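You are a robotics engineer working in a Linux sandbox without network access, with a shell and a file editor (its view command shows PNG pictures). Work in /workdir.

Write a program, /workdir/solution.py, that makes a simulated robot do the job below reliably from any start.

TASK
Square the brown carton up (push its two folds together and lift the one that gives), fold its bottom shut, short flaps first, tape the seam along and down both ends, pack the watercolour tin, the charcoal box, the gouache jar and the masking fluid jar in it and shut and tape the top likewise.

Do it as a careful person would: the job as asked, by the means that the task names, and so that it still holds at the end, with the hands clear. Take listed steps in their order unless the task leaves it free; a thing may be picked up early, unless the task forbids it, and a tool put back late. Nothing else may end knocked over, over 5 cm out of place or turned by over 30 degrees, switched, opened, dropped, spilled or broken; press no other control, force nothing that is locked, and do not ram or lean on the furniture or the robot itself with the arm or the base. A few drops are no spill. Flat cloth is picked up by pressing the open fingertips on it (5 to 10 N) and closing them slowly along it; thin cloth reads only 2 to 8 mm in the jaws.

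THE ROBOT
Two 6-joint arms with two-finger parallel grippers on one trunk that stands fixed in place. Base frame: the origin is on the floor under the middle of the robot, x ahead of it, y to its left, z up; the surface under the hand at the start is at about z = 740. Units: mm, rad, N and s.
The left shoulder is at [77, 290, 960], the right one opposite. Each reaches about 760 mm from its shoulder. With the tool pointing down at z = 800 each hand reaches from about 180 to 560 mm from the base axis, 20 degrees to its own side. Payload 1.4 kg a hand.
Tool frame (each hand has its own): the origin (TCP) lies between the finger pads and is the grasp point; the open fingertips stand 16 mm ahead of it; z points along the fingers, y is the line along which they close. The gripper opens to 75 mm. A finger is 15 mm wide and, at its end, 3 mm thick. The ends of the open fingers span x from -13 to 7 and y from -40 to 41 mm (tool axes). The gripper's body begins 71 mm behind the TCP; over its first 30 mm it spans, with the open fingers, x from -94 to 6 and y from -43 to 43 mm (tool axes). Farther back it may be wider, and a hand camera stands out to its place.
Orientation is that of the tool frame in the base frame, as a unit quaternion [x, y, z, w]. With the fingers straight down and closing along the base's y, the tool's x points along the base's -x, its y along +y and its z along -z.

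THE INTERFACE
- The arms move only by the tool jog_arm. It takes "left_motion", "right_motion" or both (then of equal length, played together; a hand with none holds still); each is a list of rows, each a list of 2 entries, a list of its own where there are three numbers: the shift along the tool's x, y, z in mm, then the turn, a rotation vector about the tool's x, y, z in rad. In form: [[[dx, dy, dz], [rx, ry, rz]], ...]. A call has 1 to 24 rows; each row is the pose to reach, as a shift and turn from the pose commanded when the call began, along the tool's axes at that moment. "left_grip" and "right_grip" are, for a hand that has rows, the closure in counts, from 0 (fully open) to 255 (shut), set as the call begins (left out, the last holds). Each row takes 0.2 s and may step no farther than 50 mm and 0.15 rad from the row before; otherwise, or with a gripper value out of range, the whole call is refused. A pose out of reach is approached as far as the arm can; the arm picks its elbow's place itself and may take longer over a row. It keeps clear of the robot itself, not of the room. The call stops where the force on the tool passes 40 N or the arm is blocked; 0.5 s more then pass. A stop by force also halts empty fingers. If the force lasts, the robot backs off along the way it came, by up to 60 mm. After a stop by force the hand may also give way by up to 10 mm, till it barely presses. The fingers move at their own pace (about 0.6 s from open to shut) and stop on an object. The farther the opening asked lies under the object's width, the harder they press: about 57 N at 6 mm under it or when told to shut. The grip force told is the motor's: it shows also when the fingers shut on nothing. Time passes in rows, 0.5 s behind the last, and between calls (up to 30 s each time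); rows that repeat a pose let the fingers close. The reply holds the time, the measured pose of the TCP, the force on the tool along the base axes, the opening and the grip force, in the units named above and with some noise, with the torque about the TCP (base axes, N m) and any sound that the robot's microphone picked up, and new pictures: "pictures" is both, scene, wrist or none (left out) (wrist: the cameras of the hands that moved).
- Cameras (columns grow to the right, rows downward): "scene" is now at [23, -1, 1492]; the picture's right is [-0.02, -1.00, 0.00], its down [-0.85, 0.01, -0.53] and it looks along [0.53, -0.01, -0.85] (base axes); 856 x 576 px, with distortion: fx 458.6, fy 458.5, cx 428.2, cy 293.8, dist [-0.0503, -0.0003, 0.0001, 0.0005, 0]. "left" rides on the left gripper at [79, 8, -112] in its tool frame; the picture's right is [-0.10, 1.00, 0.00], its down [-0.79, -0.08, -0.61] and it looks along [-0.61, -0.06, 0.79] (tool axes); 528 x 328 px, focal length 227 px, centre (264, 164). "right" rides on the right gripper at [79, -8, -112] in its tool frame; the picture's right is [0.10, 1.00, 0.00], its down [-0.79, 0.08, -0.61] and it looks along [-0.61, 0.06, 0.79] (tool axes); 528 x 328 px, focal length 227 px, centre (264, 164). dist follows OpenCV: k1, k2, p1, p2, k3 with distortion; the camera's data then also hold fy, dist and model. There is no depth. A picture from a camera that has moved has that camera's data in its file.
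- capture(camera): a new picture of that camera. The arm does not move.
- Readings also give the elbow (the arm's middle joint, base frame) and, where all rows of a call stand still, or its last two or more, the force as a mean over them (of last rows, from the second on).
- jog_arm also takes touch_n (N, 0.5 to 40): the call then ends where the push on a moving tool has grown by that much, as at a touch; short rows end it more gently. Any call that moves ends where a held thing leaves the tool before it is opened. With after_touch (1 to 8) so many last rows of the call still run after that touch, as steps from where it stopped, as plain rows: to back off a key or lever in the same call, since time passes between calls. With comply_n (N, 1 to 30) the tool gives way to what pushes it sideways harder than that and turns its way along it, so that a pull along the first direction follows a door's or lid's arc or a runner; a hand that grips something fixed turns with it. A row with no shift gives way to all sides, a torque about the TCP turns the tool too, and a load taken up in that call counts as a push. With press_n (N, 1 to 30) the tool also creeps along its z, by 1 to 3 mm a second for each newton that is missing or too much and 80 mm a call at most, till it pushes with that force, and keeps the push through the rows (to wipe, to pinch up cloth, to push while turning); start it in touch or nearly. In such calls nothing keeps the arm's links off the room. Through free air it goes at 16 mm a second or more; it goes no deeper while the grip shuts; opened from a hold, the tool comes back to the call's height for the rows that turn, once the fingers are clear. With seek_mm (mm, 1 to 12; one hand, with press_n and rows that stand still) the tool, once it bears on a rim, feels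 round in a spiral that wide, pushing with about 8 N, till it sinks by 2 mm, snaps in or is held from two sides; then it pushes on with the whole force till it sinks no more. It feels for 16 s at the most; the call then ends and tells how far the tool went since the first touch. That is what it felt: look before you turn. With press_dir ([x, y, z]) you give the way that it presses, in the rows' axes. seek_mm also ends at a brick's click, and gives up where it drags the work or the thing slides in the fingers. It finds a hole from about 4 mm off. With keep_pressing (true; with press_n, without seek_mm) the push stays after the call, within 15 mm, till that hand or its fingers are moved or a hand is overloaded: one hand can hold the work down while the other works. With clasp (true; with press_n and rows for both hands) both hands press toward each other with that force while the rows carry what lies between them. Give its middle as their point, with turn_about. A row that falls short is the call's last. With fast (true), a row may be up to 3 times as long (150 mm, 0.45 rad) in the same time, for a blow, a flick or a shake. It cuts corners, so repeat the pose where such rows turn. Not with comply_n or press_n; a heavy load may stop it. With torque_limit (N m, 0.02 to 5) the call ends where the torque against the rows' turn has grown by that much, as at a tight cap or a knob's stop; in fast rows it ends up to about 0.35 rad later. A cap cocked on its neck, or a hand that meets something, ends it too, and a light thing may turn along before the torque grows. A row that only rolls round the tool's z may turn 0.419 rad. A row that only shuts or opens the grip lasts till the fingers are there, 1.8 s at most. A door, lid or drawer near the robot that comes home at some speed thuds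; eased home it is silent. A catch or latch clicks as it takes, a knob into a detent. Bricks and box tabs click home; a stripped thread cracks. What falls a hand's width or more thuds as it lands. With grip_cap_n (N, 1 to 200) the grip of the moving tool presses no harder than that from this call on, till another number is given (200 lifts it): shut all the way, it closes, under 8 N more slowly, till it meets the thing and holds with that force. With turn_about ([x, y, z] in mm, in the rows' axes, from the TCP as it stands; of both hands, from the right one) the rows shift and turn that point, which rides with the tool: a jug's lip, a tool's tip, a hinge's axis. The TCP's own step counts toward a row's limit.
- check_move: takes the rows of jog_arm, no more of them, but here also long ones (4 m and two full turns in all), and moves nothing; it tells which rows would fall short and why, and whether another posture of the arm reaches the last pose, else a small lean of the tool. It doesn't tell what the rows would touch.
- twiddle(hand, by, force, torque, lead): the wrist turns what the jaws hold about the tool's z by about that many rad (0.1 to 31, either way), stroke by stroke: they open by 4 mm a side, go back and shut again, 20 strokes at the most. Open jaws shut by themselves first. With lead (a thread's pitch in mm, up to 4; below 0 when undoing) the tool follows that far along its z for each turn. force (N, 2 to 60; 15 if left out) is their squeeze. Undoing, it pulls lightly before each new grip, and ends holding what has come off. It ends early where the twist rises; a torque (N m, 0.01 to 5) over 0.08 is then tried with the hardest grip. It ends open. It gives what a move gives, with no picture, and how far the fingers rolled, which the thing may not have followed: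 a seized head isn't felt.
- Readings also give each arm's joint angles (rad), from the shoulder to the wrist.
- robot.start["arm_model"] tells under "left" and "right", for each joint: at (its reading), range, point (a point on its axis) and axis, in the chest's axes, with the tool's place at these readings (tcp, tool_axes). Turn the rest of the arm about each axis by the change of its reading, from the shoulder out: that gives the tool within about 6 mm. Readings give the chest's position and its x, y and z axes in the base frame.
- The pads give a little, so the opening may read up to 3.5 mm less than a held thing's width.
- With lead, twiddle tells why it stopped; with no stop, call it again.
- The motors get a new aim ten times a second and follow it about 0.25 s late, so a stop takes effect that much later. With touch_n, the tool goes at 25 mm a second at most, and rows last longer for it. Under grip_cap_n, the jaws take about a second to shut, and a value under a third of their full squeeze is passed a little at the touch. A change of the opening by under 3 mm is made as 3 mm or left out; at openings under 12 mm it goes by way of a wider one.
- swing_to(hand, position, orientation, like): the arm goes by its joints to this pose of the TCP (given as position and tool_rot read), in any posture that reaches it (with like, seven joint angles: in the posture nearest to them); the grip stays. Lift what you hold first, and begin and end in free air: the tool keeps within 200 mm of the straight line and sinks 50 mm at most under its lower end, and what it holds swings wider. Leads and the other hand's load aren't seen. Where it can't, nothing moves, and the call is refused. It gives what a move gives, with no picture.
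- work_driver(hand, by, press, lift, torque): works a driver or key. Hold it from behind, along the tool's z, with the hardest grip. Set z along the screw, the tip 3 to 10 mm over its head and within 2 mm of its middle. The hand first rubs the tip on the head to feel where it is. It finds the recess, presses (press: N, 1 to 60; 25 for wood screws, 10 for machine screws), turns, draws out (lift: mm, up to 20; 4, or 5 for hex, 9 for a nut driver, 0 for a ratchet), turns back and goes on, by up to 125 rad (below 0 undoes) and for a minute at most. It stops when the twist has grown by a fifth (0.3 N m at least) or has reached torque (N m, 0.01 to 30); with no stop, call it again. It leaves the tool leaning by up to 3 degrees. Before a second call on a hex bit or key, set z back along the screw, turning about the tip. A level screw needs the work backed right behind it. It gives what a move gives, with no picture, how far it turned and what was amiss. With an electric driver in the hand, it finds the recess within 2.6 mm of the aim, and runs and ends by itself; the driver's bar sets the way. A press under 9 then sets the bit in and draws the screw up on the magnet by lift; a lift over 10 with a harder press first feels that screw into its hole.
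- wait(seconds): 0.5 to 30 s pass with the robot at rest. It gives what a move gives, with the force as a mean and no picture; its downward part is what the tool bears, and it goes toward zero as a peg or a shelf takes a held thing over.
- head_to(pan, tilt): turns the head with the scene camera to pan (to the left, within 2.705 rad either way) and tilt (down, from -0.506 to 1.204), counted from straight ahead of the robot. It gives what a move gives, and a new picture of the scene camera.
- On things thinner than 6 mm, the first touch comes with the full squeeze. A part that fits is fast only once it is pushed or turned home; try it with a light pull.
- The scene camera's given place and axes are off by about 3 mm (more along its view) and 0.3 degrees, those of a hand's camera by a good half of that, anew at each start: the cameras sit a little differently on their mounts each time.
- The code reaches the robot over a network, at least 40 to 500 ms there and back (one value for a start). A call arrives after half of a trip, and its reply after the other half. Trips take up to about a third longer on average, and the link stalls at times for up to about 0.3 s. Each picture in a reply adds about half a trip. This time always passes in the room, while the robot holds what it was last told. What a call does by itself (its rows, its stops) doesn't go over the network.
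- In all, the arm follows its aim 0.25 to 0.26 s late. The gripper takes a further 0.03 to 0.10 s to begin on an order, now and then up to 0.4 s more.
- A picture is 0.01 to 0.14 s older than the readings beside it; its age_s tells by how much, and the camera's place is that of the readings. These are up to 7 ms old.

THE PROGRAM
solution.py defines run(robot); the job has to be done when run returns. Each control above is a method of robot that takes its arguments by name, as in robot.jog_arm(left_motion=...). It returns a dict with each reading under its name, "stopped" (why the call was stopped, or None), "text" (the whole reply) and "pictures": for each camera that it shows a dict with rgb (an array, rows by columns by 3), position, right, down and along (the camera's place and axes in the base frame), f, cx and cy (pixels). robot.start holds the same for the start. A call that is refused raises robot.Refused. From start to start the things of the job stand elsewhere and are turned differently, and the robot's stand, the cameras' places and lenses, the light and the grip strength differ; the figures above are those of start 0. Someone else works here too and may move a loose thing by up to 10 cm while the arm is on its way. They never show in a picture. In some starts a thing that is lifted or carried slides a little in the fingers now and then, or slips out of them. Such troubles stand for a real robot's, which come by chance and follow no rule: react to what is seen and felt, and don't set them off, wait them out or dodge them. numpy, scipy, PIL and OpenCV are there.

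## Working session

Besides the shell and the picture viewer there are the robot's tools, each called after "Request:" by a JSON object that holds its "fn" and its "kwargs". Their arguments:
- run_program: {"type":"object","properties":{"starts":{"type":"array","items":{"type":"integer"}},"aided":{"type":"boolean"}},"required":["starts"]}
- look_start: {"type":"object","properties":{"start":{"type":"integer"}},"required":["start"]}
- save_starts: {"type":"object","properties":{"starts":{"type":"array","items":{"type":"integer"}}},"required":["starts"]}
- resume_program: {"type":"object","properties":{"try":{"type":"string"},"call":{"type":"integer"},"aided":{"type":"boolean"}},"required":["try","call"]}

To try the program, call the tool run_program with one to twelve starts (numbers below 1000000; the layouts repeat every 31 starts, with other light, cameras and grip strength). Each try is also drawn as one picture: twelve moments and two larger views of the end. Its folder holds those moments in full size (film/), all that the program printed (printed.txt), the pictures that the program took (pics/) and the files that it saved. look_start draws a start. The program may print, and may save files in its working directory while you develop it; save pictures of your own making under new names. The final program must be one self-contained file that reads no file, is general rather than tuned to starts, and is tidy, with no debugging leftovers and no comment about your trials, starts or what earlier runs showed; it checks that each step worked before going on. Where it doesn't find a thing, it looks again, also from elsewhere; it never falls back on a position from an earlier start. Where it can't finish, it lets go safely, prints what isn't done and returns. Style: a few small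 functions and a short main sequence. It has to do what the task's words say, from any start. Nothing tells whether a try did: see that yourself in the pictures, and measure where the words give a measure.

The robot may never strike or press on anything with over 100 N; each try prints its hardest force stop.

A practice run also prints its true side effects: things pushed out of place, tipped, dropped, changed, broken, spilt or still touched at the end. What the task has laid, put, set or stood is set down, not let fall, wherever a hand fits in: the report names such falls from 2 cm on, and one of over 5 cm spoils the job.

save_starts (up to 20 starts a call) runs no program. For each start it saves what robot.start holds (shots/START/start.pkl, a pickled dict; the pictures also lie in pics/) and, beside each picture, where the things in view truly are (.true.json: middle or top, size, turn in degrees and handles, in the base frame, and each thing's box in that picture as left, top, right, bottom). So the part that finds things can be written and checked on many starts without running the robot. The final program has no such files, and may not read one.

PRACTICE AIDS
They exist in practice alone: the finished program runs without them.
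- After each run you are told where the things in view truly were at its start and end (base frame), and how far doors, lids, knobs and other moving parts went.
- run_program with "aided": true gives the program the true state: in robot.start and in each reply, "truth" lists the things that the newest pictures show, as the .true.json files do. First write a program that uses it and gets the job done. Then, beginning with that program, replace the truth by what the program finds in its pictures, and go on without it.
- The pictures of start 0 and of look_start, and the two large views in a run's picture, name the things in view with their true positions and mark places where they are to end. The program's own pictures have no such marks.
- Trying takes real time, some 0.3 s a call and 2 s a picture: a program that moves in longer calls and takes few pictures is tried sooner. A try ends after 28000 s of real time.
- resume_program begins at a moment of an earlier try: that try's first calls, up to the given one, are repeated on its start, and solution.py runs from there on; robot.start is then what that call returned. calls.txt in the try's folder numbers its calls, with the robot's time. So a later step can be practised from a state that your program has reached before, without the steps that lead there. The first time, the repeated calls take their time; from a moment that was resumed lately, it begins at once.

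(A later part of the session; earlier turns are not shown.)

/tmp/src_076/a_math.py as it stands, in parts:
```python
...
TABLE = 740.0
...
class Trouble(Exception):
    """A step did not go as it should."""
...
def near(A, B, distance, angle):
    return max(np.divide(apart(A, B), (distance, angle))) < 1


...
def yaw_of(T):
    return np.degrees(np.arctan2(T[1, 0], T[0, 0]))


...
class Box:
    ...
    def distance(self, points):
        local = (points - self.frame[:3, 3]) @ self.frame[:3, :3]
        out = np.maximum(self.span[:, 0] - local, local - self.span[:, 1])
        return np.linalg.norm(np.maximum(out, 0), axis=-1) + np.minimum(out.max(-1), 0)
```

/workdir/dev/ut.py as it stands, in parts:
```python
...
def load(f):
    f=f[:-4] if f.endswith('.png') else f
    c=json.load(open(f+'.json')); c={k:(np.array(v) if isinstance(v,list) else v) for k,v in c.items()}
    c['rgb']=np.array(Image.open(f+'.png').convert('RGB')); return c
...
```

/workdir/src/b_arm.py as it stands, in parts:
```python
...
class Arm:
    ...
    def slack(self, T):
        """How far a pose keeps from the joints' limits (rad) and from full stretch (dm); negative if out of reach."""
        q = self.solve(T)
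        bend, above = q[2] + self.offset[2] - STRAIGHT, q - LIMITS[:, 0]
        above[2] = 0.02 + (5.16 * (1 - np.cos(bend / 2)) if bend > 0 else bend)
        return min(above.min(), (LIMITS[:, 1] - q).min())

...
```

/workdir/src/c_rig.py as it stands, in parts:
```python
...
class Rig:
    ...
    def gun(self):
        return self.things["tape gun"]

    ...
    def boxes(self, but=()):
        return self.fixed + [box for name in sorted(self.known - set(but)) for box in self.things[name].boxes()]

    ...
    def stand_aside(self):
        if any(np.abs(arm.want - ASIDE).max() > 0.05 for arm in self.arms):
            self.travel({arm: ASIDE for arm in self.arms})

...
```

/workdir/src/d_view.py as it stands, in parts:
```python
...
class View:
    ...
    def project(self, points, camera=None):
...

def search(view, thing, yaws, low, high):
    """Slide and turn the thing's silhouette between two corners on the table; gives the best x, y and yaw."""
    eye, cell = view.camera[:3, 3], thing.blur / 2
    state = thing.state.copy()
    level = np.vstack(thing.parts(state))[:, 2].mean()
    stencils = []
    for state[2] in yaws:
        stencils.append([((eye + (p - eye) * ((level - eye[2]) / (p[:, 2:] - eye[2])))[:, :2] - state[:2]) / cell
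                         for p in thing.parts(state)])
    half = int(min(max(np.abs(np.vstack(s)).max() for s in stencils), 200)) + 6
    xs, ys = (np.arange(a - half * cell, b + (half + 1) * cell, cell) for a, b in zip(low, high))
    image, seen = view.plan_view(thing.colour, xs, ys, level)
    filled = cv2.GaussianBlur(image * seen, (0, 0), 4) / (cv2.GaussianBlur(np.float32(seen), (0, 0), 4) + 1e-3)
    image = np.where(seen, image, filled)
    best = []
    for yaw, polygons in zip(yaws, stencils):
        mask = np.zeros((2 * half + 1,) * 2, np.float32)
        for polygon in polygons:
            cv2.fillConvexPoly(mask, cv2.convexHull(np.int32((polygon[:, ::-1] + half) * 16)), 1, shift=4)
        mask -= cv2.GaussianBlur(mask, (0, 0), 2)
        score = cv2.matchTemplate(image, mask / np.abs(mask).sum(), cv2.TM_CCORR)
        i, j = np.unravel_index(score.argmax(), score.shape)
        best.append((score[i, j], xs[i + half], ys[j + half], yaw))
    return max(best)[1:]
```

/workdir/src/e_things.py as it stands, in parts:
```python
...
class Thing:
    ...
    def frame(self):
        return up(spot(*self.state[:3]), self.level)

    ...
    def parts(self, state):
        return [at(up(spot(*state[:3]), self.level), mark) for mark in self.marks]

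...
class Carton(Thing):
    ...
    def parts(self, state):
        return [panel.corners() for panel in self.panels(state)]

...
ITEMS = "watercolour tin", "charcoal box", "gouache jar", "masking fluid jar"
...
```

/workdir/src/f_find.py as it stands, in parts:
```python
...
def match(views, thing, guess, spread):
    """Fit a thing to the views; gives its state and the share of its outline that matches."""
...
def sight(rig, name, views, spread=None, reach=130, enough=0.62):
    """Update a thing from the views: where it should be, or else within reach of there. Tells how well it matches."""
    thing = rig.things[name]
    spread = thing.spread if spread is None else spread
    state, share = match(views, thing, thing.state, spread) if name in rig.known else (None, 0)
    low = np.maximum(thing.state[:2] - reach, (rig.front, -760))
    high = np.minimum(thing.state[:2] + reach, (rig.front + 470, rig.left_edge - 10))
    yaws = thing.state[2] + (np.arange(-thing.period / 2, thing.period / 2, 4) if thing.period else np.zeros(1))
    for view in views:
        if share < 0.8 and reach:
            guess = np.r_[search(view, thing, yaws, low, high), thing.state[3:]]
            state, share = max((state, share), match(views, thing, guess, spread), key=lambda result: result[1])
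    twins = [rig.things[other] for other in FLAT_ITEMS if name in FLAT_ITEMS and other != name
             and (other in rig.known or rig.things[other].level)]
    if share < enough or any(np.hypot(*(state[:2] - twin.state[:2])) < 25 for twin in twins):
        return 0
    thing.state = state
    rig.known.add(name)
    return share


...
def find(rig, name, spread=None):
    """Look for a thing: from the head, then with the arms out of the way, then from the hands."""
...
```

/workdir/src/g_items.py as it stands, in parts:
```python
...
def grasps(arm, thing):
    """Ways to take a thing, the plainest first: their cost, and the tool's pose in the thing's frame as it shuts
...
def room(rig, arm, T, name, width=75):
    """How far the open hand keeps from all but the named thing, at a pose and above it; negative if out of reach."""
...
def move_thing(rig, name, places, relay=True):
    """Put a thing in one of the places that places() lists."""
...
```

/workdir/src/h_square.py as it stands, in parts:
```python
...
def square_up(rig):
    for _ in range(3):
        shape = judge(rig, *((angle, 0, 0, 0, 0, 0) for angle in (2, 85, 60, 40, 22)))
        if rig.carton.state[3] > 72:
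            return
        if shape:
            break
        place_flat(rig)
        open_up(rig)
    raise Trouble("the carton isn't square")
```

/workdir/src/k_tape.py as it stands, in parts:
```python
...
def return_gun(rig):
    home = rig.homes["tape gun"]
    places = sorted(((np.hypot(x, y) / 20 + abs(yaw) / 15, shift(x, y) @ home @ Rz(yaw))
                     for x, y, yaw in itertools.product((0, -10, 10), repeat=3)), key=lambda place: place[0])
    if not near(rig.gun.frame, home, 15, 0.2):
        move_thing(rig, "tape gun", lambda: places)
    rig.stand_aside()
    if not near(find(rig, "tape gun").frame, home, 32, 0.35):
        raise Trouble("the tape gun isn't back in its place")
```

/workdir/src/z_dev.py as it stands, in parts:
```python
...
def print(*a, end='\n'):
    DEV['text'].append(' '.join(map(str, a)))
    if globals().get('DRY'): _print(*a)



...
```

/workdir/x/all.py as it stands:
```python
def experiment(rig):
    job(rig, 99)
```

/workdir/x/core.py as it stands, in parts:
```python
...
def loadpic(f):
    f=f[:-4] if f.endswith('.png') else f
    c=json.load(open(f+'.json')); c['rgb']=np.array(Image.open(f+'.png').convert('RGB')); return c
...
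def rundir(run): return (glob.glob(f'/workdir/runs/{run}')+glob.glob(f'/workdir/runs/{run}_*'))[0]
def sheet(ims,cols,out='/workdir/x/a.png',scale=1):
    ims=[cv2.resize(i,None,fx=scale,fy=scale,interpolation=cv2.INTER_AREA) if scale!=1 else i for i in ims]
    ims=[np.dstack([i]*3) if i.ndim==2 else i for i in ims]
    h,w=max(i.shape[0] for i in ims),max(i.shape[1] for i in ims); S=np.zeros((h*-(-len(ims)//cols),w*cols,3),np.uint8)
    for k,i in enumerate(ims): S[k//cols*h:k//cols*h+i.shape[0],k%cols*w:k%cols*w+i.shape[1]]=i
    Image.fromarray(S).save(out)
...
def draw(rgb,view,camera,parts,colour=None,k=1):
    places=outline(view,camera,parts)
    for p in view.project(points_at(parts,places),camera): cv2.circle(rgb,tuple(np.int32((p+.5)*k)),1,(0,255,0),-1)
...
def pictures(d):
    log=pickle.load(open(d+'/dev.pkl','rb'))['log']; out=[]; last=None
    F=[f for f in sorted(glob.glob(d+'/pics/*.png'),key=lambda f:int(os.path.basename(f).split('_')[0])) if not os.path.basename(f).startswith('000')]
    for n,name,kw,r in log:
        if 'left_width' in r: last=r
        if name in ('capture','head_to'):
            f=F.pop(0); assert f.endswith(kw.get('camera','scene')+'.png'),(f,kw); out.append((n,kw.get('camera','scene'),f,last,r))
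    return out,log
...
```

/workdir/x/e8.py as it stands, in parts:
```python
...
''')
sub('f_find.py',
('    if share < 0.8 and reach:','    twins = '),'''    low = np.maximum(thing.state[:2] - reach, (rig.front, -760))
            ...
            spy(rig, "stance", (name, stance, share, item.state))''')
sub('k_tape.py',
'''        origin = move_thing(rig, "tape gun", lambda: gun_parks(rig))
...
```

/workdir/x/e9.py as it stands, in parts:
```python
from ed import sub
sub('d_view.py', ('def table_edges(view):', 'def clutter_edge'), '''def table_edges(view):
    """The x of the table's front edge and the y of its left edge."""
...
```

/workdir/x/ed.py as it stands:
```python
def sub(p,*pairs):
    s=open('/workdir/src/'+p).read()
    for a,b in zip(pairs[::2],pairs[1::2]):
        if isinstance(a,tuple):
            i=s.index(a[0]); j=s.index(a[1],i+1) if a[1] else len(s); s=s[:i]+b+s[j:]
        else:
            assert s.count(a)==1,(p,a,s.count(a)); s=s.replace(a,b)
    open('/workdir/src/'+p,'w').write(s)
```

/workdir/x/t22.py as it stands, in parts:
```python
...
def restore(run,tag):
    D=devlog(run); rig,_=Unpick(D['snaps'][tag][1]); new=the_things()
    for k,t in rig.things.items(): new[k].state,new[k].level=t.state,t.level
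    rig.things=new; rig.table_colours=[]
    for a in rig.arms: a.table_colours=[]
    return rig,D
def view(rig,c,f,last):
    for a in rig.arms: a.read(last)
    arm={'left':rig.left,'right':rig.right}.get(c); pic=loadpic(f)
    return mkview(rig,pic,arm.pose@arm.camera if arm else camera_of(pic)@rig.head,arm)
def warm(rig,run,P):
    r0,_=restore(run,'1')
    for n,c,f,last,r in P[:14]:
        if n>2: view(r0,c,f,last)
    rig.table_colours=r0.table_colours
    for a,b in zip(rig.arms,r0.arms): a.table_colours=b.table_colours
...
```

```bash
cd /workdir/x; python3 - <<'EOF'
from t22 import *
rig,D=restore('078_start11','19')
print(rig.gun.state, rig.homes['tape gun'][:2,3], yaw_of(rig.homes['tape gun']), rig.front, [b.span for b in rig.fixed[-1:]])
for a in rig.arms: print(a.name, [(round(c,2), round(room(rig,a,rig.gun.frame@s,'tape gun'),1), round(a.slack(rig.gun.frame@s),2)) for c,s,h in grasps(a,rig.gun)])
L=D['log']
for l in L:
    for t in l[3].get('truth',[]):
        if 'gun' in t['name'] and (l[0]<6 or l[0]>830): print(l[0],t['centre'],t['yaw'])
print(pickle.load(open('lay.pkl','rb')).__class__)
LAY=pickle.load(open('lay.pkl','rb'))
for n in range(31): print(n, LAY[n]['edges'], np.round(LAY[n].get('gun',[0,0,0])))
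EOF
```

```text
[ 553.9 -537.    26.1] [ 549.7 -534.6] 26.751331785085675 342.0 [array([[  427. ,  1200. ],
       [-1500. ,  -694.4],
       [    0. ,   930. ]])]
left [(0.0, -99, np.float64(-5.09)), (0.3, -99, np.float64(-5.09)), (0.3, -99, np.float64(-5.09)), (0.38, -99, np.float64(-5.1)), (0.6, -99, np.float64(-5.12)), (0.6, -99, np.float64(-5.09)), (0.68, -99, np.float64(-5.12)), (0.85, -99, np.float64(-5.16)), (0.9, -99, np.float64(-5.1)), (1.05, -99, np.float64(-5.21)), (1.15, -99, np.float64(-5.13)), (1.2, -99, np.float64(-5.26)), (1.3, -99, np.float64(-5.3)), (1.35, -99, np.float64(-5.17)), (1.4, -99, np.float64(-5.35)), (1.5, -99, np.float64(-5.42)), (1.5, -99, np.float64(-5.22)), (1.6, -99, np.float64(-5.25)), (1.7, -99, np.float64(-5.3)), (1.8, -99, np.float64(-5.36))]
right [(0.0, -99, np.float64(-0.1)), (0.3, np.float64(37.1), np.float64(0.18)), (0.3, -99, np.float64(-0.21)), (0.38, -99, np.float64(-0.46)), (0.6, np.float64(21.6), np.float64(0.43)), (0.6, -99, np.float64(0.07)), (0.68, -99, np.float64(-0.59)), (0.85, np.float64(6.8), np.float64(0.63)), (0.9, np.float64(32.1), np.float64(0.35)), (1.05, np.float64(-5.4), np.float64(0.77)), (1.15, np.float64(17.5), np.float64(0.55)), (1.2, np.float64(-14.1), np.float64(0.79)), (1.3, np.float64(-18.9), np.float64(0.72)), (1.35, np.float64(5.6), np.float64(0.71)), (1.4, np.float64(-23.1), np.float64(0.66)), (1.5, np.float64(-26.3), np.float64(0.59)), (1.5, np.float64(-2.8), np.float64(0.81)), (1.6, np.float64(-7.7), np.float64(0.74)), (1.7, np.float64(-11.7), np.float64(0.67)), (1.8, np.float64(-14.4), np.float64(0.61))]
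1 [553.0, -535.0, 769.0] 26.0
2 [553.0, -535.0, 769.0] 26.0
3 [553.0, -535.0, 769.0] 26.0
4 [553.0, -535.0, 769.0] 26.0
5 [553.0, -535.0, 769.0] 26.0
831 [556.0, -538.0, 769.0] 25.0
832 [556.0, -538.0, 769.0] 25.0
833 [556.0, -538.0, 769.0] 25.0
834 [556.0, -538.0, 769.0] 25.0
835 [556.0, -538.0, 769.0] 25.0
836 [556.0, -538.0, 769.0] 25.0
837 [556.0, -538.0, 769.0] 25.0
838 [556.0, -538.0, 769.0] 25.0
839 [556.0, -538.0, 769.0] 25.0
840 [556.0, -538.0, 769.0] 25.0
841 [556.0, -538.0, 769.0] 25.0
842 [556.0, -538.0, 769.0] 25.0
843 [556.0, -538.0, 769.0] 25.0
844 [556.0, -538.0, 769.0] 25.0
845 [556.0, -538.0, 769.0] 25.0
846 [556.0, -538.0, 769.0] 25.0
847 [556.0, -538.0, 769.0] 25.0
848 [556.0, -538.0, 769.0] 25.0
849 [556.0, -538.0, 769.0] 25.0
850 [556.0, -538.0, 769.0] 25.0
851 [556.0, -538.0, 769.0] 25.0
852 [556.0, -538.0, 769.0] 25.0
853 [556.0, -538.0, 769.0] 25.0
854 [556.0, -538.0, 769.0] 25.0
<class 'dict'>
0 (np.float64(242.0), np.float64(248.0)) [ 466. -516.   10.]
1 (np.float64(248.0), np.float64(306.0)) [ 504. -489.    9.]
2 (np.float64(198.0), np.float64(200.0)) [ 490. -571.    4.]
3 (np.float64(204.0), np.float64(150.0)) [ 447. -619.   10.]
4 (np.float64(292.0), np.float64(152.0)) [ 516. -616.   10.]
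5 (np.float64(192.0), np.float64(148.0)) [ 445. -637.    3.]
6 (np.float64(248.0), np.float64(68.0)) [ 561. -521.    2.]
7 (np.float64(246.0), np.float64(152.0)) [ 460. -658.   21.]
8 (np.float64(352.0), np.float64(152.0)) [ 535. -634.    8.]
9 (np.float64(298.0), np.float64(308.0)) [ 475. -470.   10.]
10 (np.float64(242.0), np.float64(304.0)) [ 492. -508.   10.]
11 (np.float64(342.0), np.float64(264.0)) [ 553. -535.   26.]
12 (np.float64(194.0), np.float64(204.0)) [ 433. -561.   19.]
13 (np.float64(198.0), np.float64(200.0)) [ 416. -566.   10.]
14 (np.float64(296.0), np.float64(256.0)) [ 612. -511.   -3.]
15 (np.float64(196.0), np.float64(64.0)) [ 461. -617.   -3.]
16 (np.float64(348.0), np.float64(206.0)) [0 0 0]
17 (np.float64(242.0), np.float64(220.0)) [ 483. -509.   15.]
18 (np.float64(342.0), np.float64(202.0)) [0 0 0]
19 (np.float64(192.0), np.float64(296.0)) [ 408. -454.    0.]
20 (np.float64(312.0), np.float64(112.0)) [0 0 0]
21 (np.float64(254.0), np.float64(312.0)) [ 486. -451.   28.]
22 (np.float64(348.0), np.float64(154.0)) [0 0 0]
23 (np.float64(350.0), np.float64(256.0)) [0 0 0]
24 (np.float64(302.0), np.float64(254.0)) [0 0 0]
25 (np.float64(248.0), np.float64(254.0)) [0 0 0]
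26 (np.float64(244.0), np.float64(308.0)) [ 444. -459.    1.]
27 (np.float64(434.0), np.float64(352.0)) [0 0 0]
28 (np.float64(200.0), np.float64(300.0)) [0 0 0]
29 (np.float64(302.0), np.float64(256.0)) [0 0 0]
30 (np.float64(344.0), np.float64(200.0)) [0 0 0]
```

```bash
cd /workdir/x; cat > t41.py <<'EOF'
from t22 import *
run='078_start11'
rig,D=restore(run,'19'); P,log=pictures(rundir(run)); warm(rig,run,P)
ims=[]
for n,c,f,last,r in P:
    if n>=843 or n in (773,774):
        v=view(rig,c,f,last); s0=rig.gun.state.copy()
        st,sh=match([v],rig.gun,rig.gun.state,rig.gun.spread)
        s=sight(rig,'tape gun',[v]); print(n,c,st,round(sh,2),'->',rig.gun.state,round(s,2))
        im=loadpic(f)['rgb'].copy(); draw(im,v,v.camera,rig.gun.parts(rig.gun.state))
        p=v.project(np.r_[s0[:2],760][None])[0].astype(int)
        if c=='scene' and len(ims)<6:
            sl=np.s_[max(p[1]-70,0):p[1]+110,max(p[0]-100,0):p[0]+110]
            ims+=[im[sl],np.uint8(255*v.colours['red'][sl])]
        rig.gun.state=s0
sheet(ims,4,scale=1.5)
EOF
rm -f a.png; python3 t41.py
```

```text
773 right [ 552.4 -534.9   26.9] 0.65 -> [ 552.4 -534.9   26.9] 0.65
774 scene [ 556.7 -530.7   26.9] 0.95 -> [ 556.7 -530.7   26.9] 0.95
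843 right [ 553.9 -537.    26.1] 0.0 -> [ 553.9 -537.    26.1] 0
844 scene [ 557.9 -532.9   26.2] 0.65 -> [ 595.6 -544.9   90.1] 0.68
852 scene [ 557.3 -533.1   26.1] 0.98 -> [ 557.3 -533.1   26.1] 0.98
853 scene [ 557.4 -533.1   26.1] 0.98 -> [ 557.4 -533.1   26.1] 0.98
854 scene [ 557.4 -533.1   26.1] 0.98 -> [ 557.4 -533.1   26.1] 0.98
```

View /workdir/x/a.png

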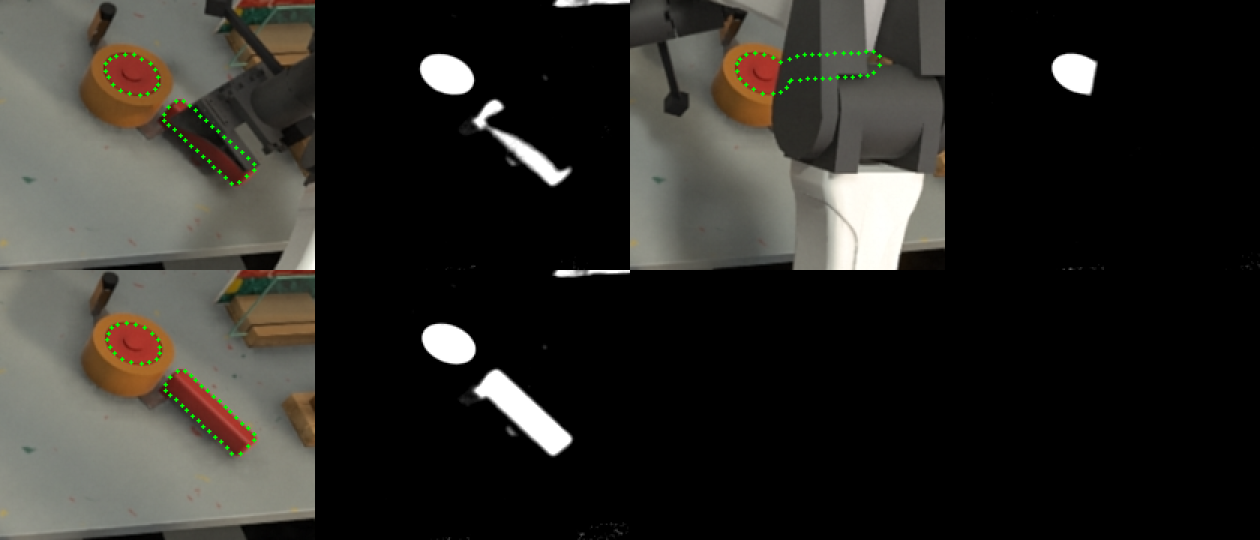

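```bash
cd /workdir/x; cat > e11.py <<'EOF'
from ed import sub
sub('d_view.py', '''def search(view, thing, yaws, low, high):
    """Slide and turn the thing's silhouette between two corners on the table; gives the best x, y and yaw."""''',
'''def search(view, thing, yaws, low, high, taken=()):
    """Slide and turn the thing's silhouette between two corners on the table, but not into the boxes that are taken.
    Gives the best x, y and yaw."""''',
'''    best = []
    for yaw, polygons''','''    places = np.stack(np.broadcast_arrays(xs[half:-half, None], ys[None, half:-half], TABLE + 10), -1)
    barred, best = sum(box.distance(places) < 0 for box in taken), []
    for yaw, polygons''',
'cv2.TM_CCORR)\n','cv2.TM_CCORR) - barred\n')
sub('f_find.py', ('    for view in views:\n        if share < 0.8', '    twins ='), '''    taken = rig.gun.boxes() if name in ITEMS and "tape gun" in rig.known else []
    needed = share + 0.1 * (share >= enough)
    for view in views:
        if share < 0.8 and reach:
            found = match(views, thing, np.r_[search(view, thing, yaws, low, high, taken), thing.state[3:]], spread)
            if found[1] >= max(needed, share):
                state, share = found
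''')
sub('k_tape.py', ('    if not near(rig.gun.frame, home, 15, 0.2):', None), '''    for _ in range(3):
        rig.stand_aside()
        if near(find(rig, "tape gun").frame, home, 28, 0.3):
            return
        move_thing(rig, "tape gun", lambda: places)
    raise Trouble("the tape gun isn't back in its place")
''')
EOF
python3 e11.py; (python3 t38.py things 0 > /tmp/a0 2>&1 &) ; python3 t38.py things 1 > /tmp/a1 2>&1; sleep 5; cat /tmp/a0 /tmp/a1 | cut -c1-150; python3 dry2.py 0 2>&1 | tail -3
```

```text
B27 27  | maski s0.64 e797 v0.0
B112 19  | maski s0.75 e709 v0.0
cases 120
B113 20  | charc s0.67 e110 v0.2
cases 120
0 t=1136 cpu 48 5 carry l trunk (4, [339, -1, 885]); 6 carry l trunk (4, [343, 2, 885]); 18 carry l trunk (-7, [294, -11, 814]); 18 lay_tape r trunk (-1, [210, 59, 931])
```

```bash
cd /workdir/x; python3 - <<'EOF'
import pickle,numpy as np
L=pickle.load(open('lay.pkl','rb'))
for k in ('carton','watercolour tin','charcoal box','gouache jar','masking fluid jar'):
    a=np.array([L[n][k][:2] for n in L if k in L[n]]); print(k,a.min(0),a.max(0))
EOF
python3 - <<'EOF'
from ed import sub
sub('f_find.py','(rig.front, -760))','(rig.front, -420 if name in ITEMS else -760))')
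EOF
cd ..; ./mk.sh x/all.py
```

```text
carton [ 332.07153941 -332.12237472] [532.96216141 -97.17773477]
watercolour tin [237. -94.] [730. 261.]
charcoal box [234. -67.] [662. 268.]
gouache jar [ 368. -108.] [687. 241.]
masking fluid jar [270. -90.] [695. 330.]
```

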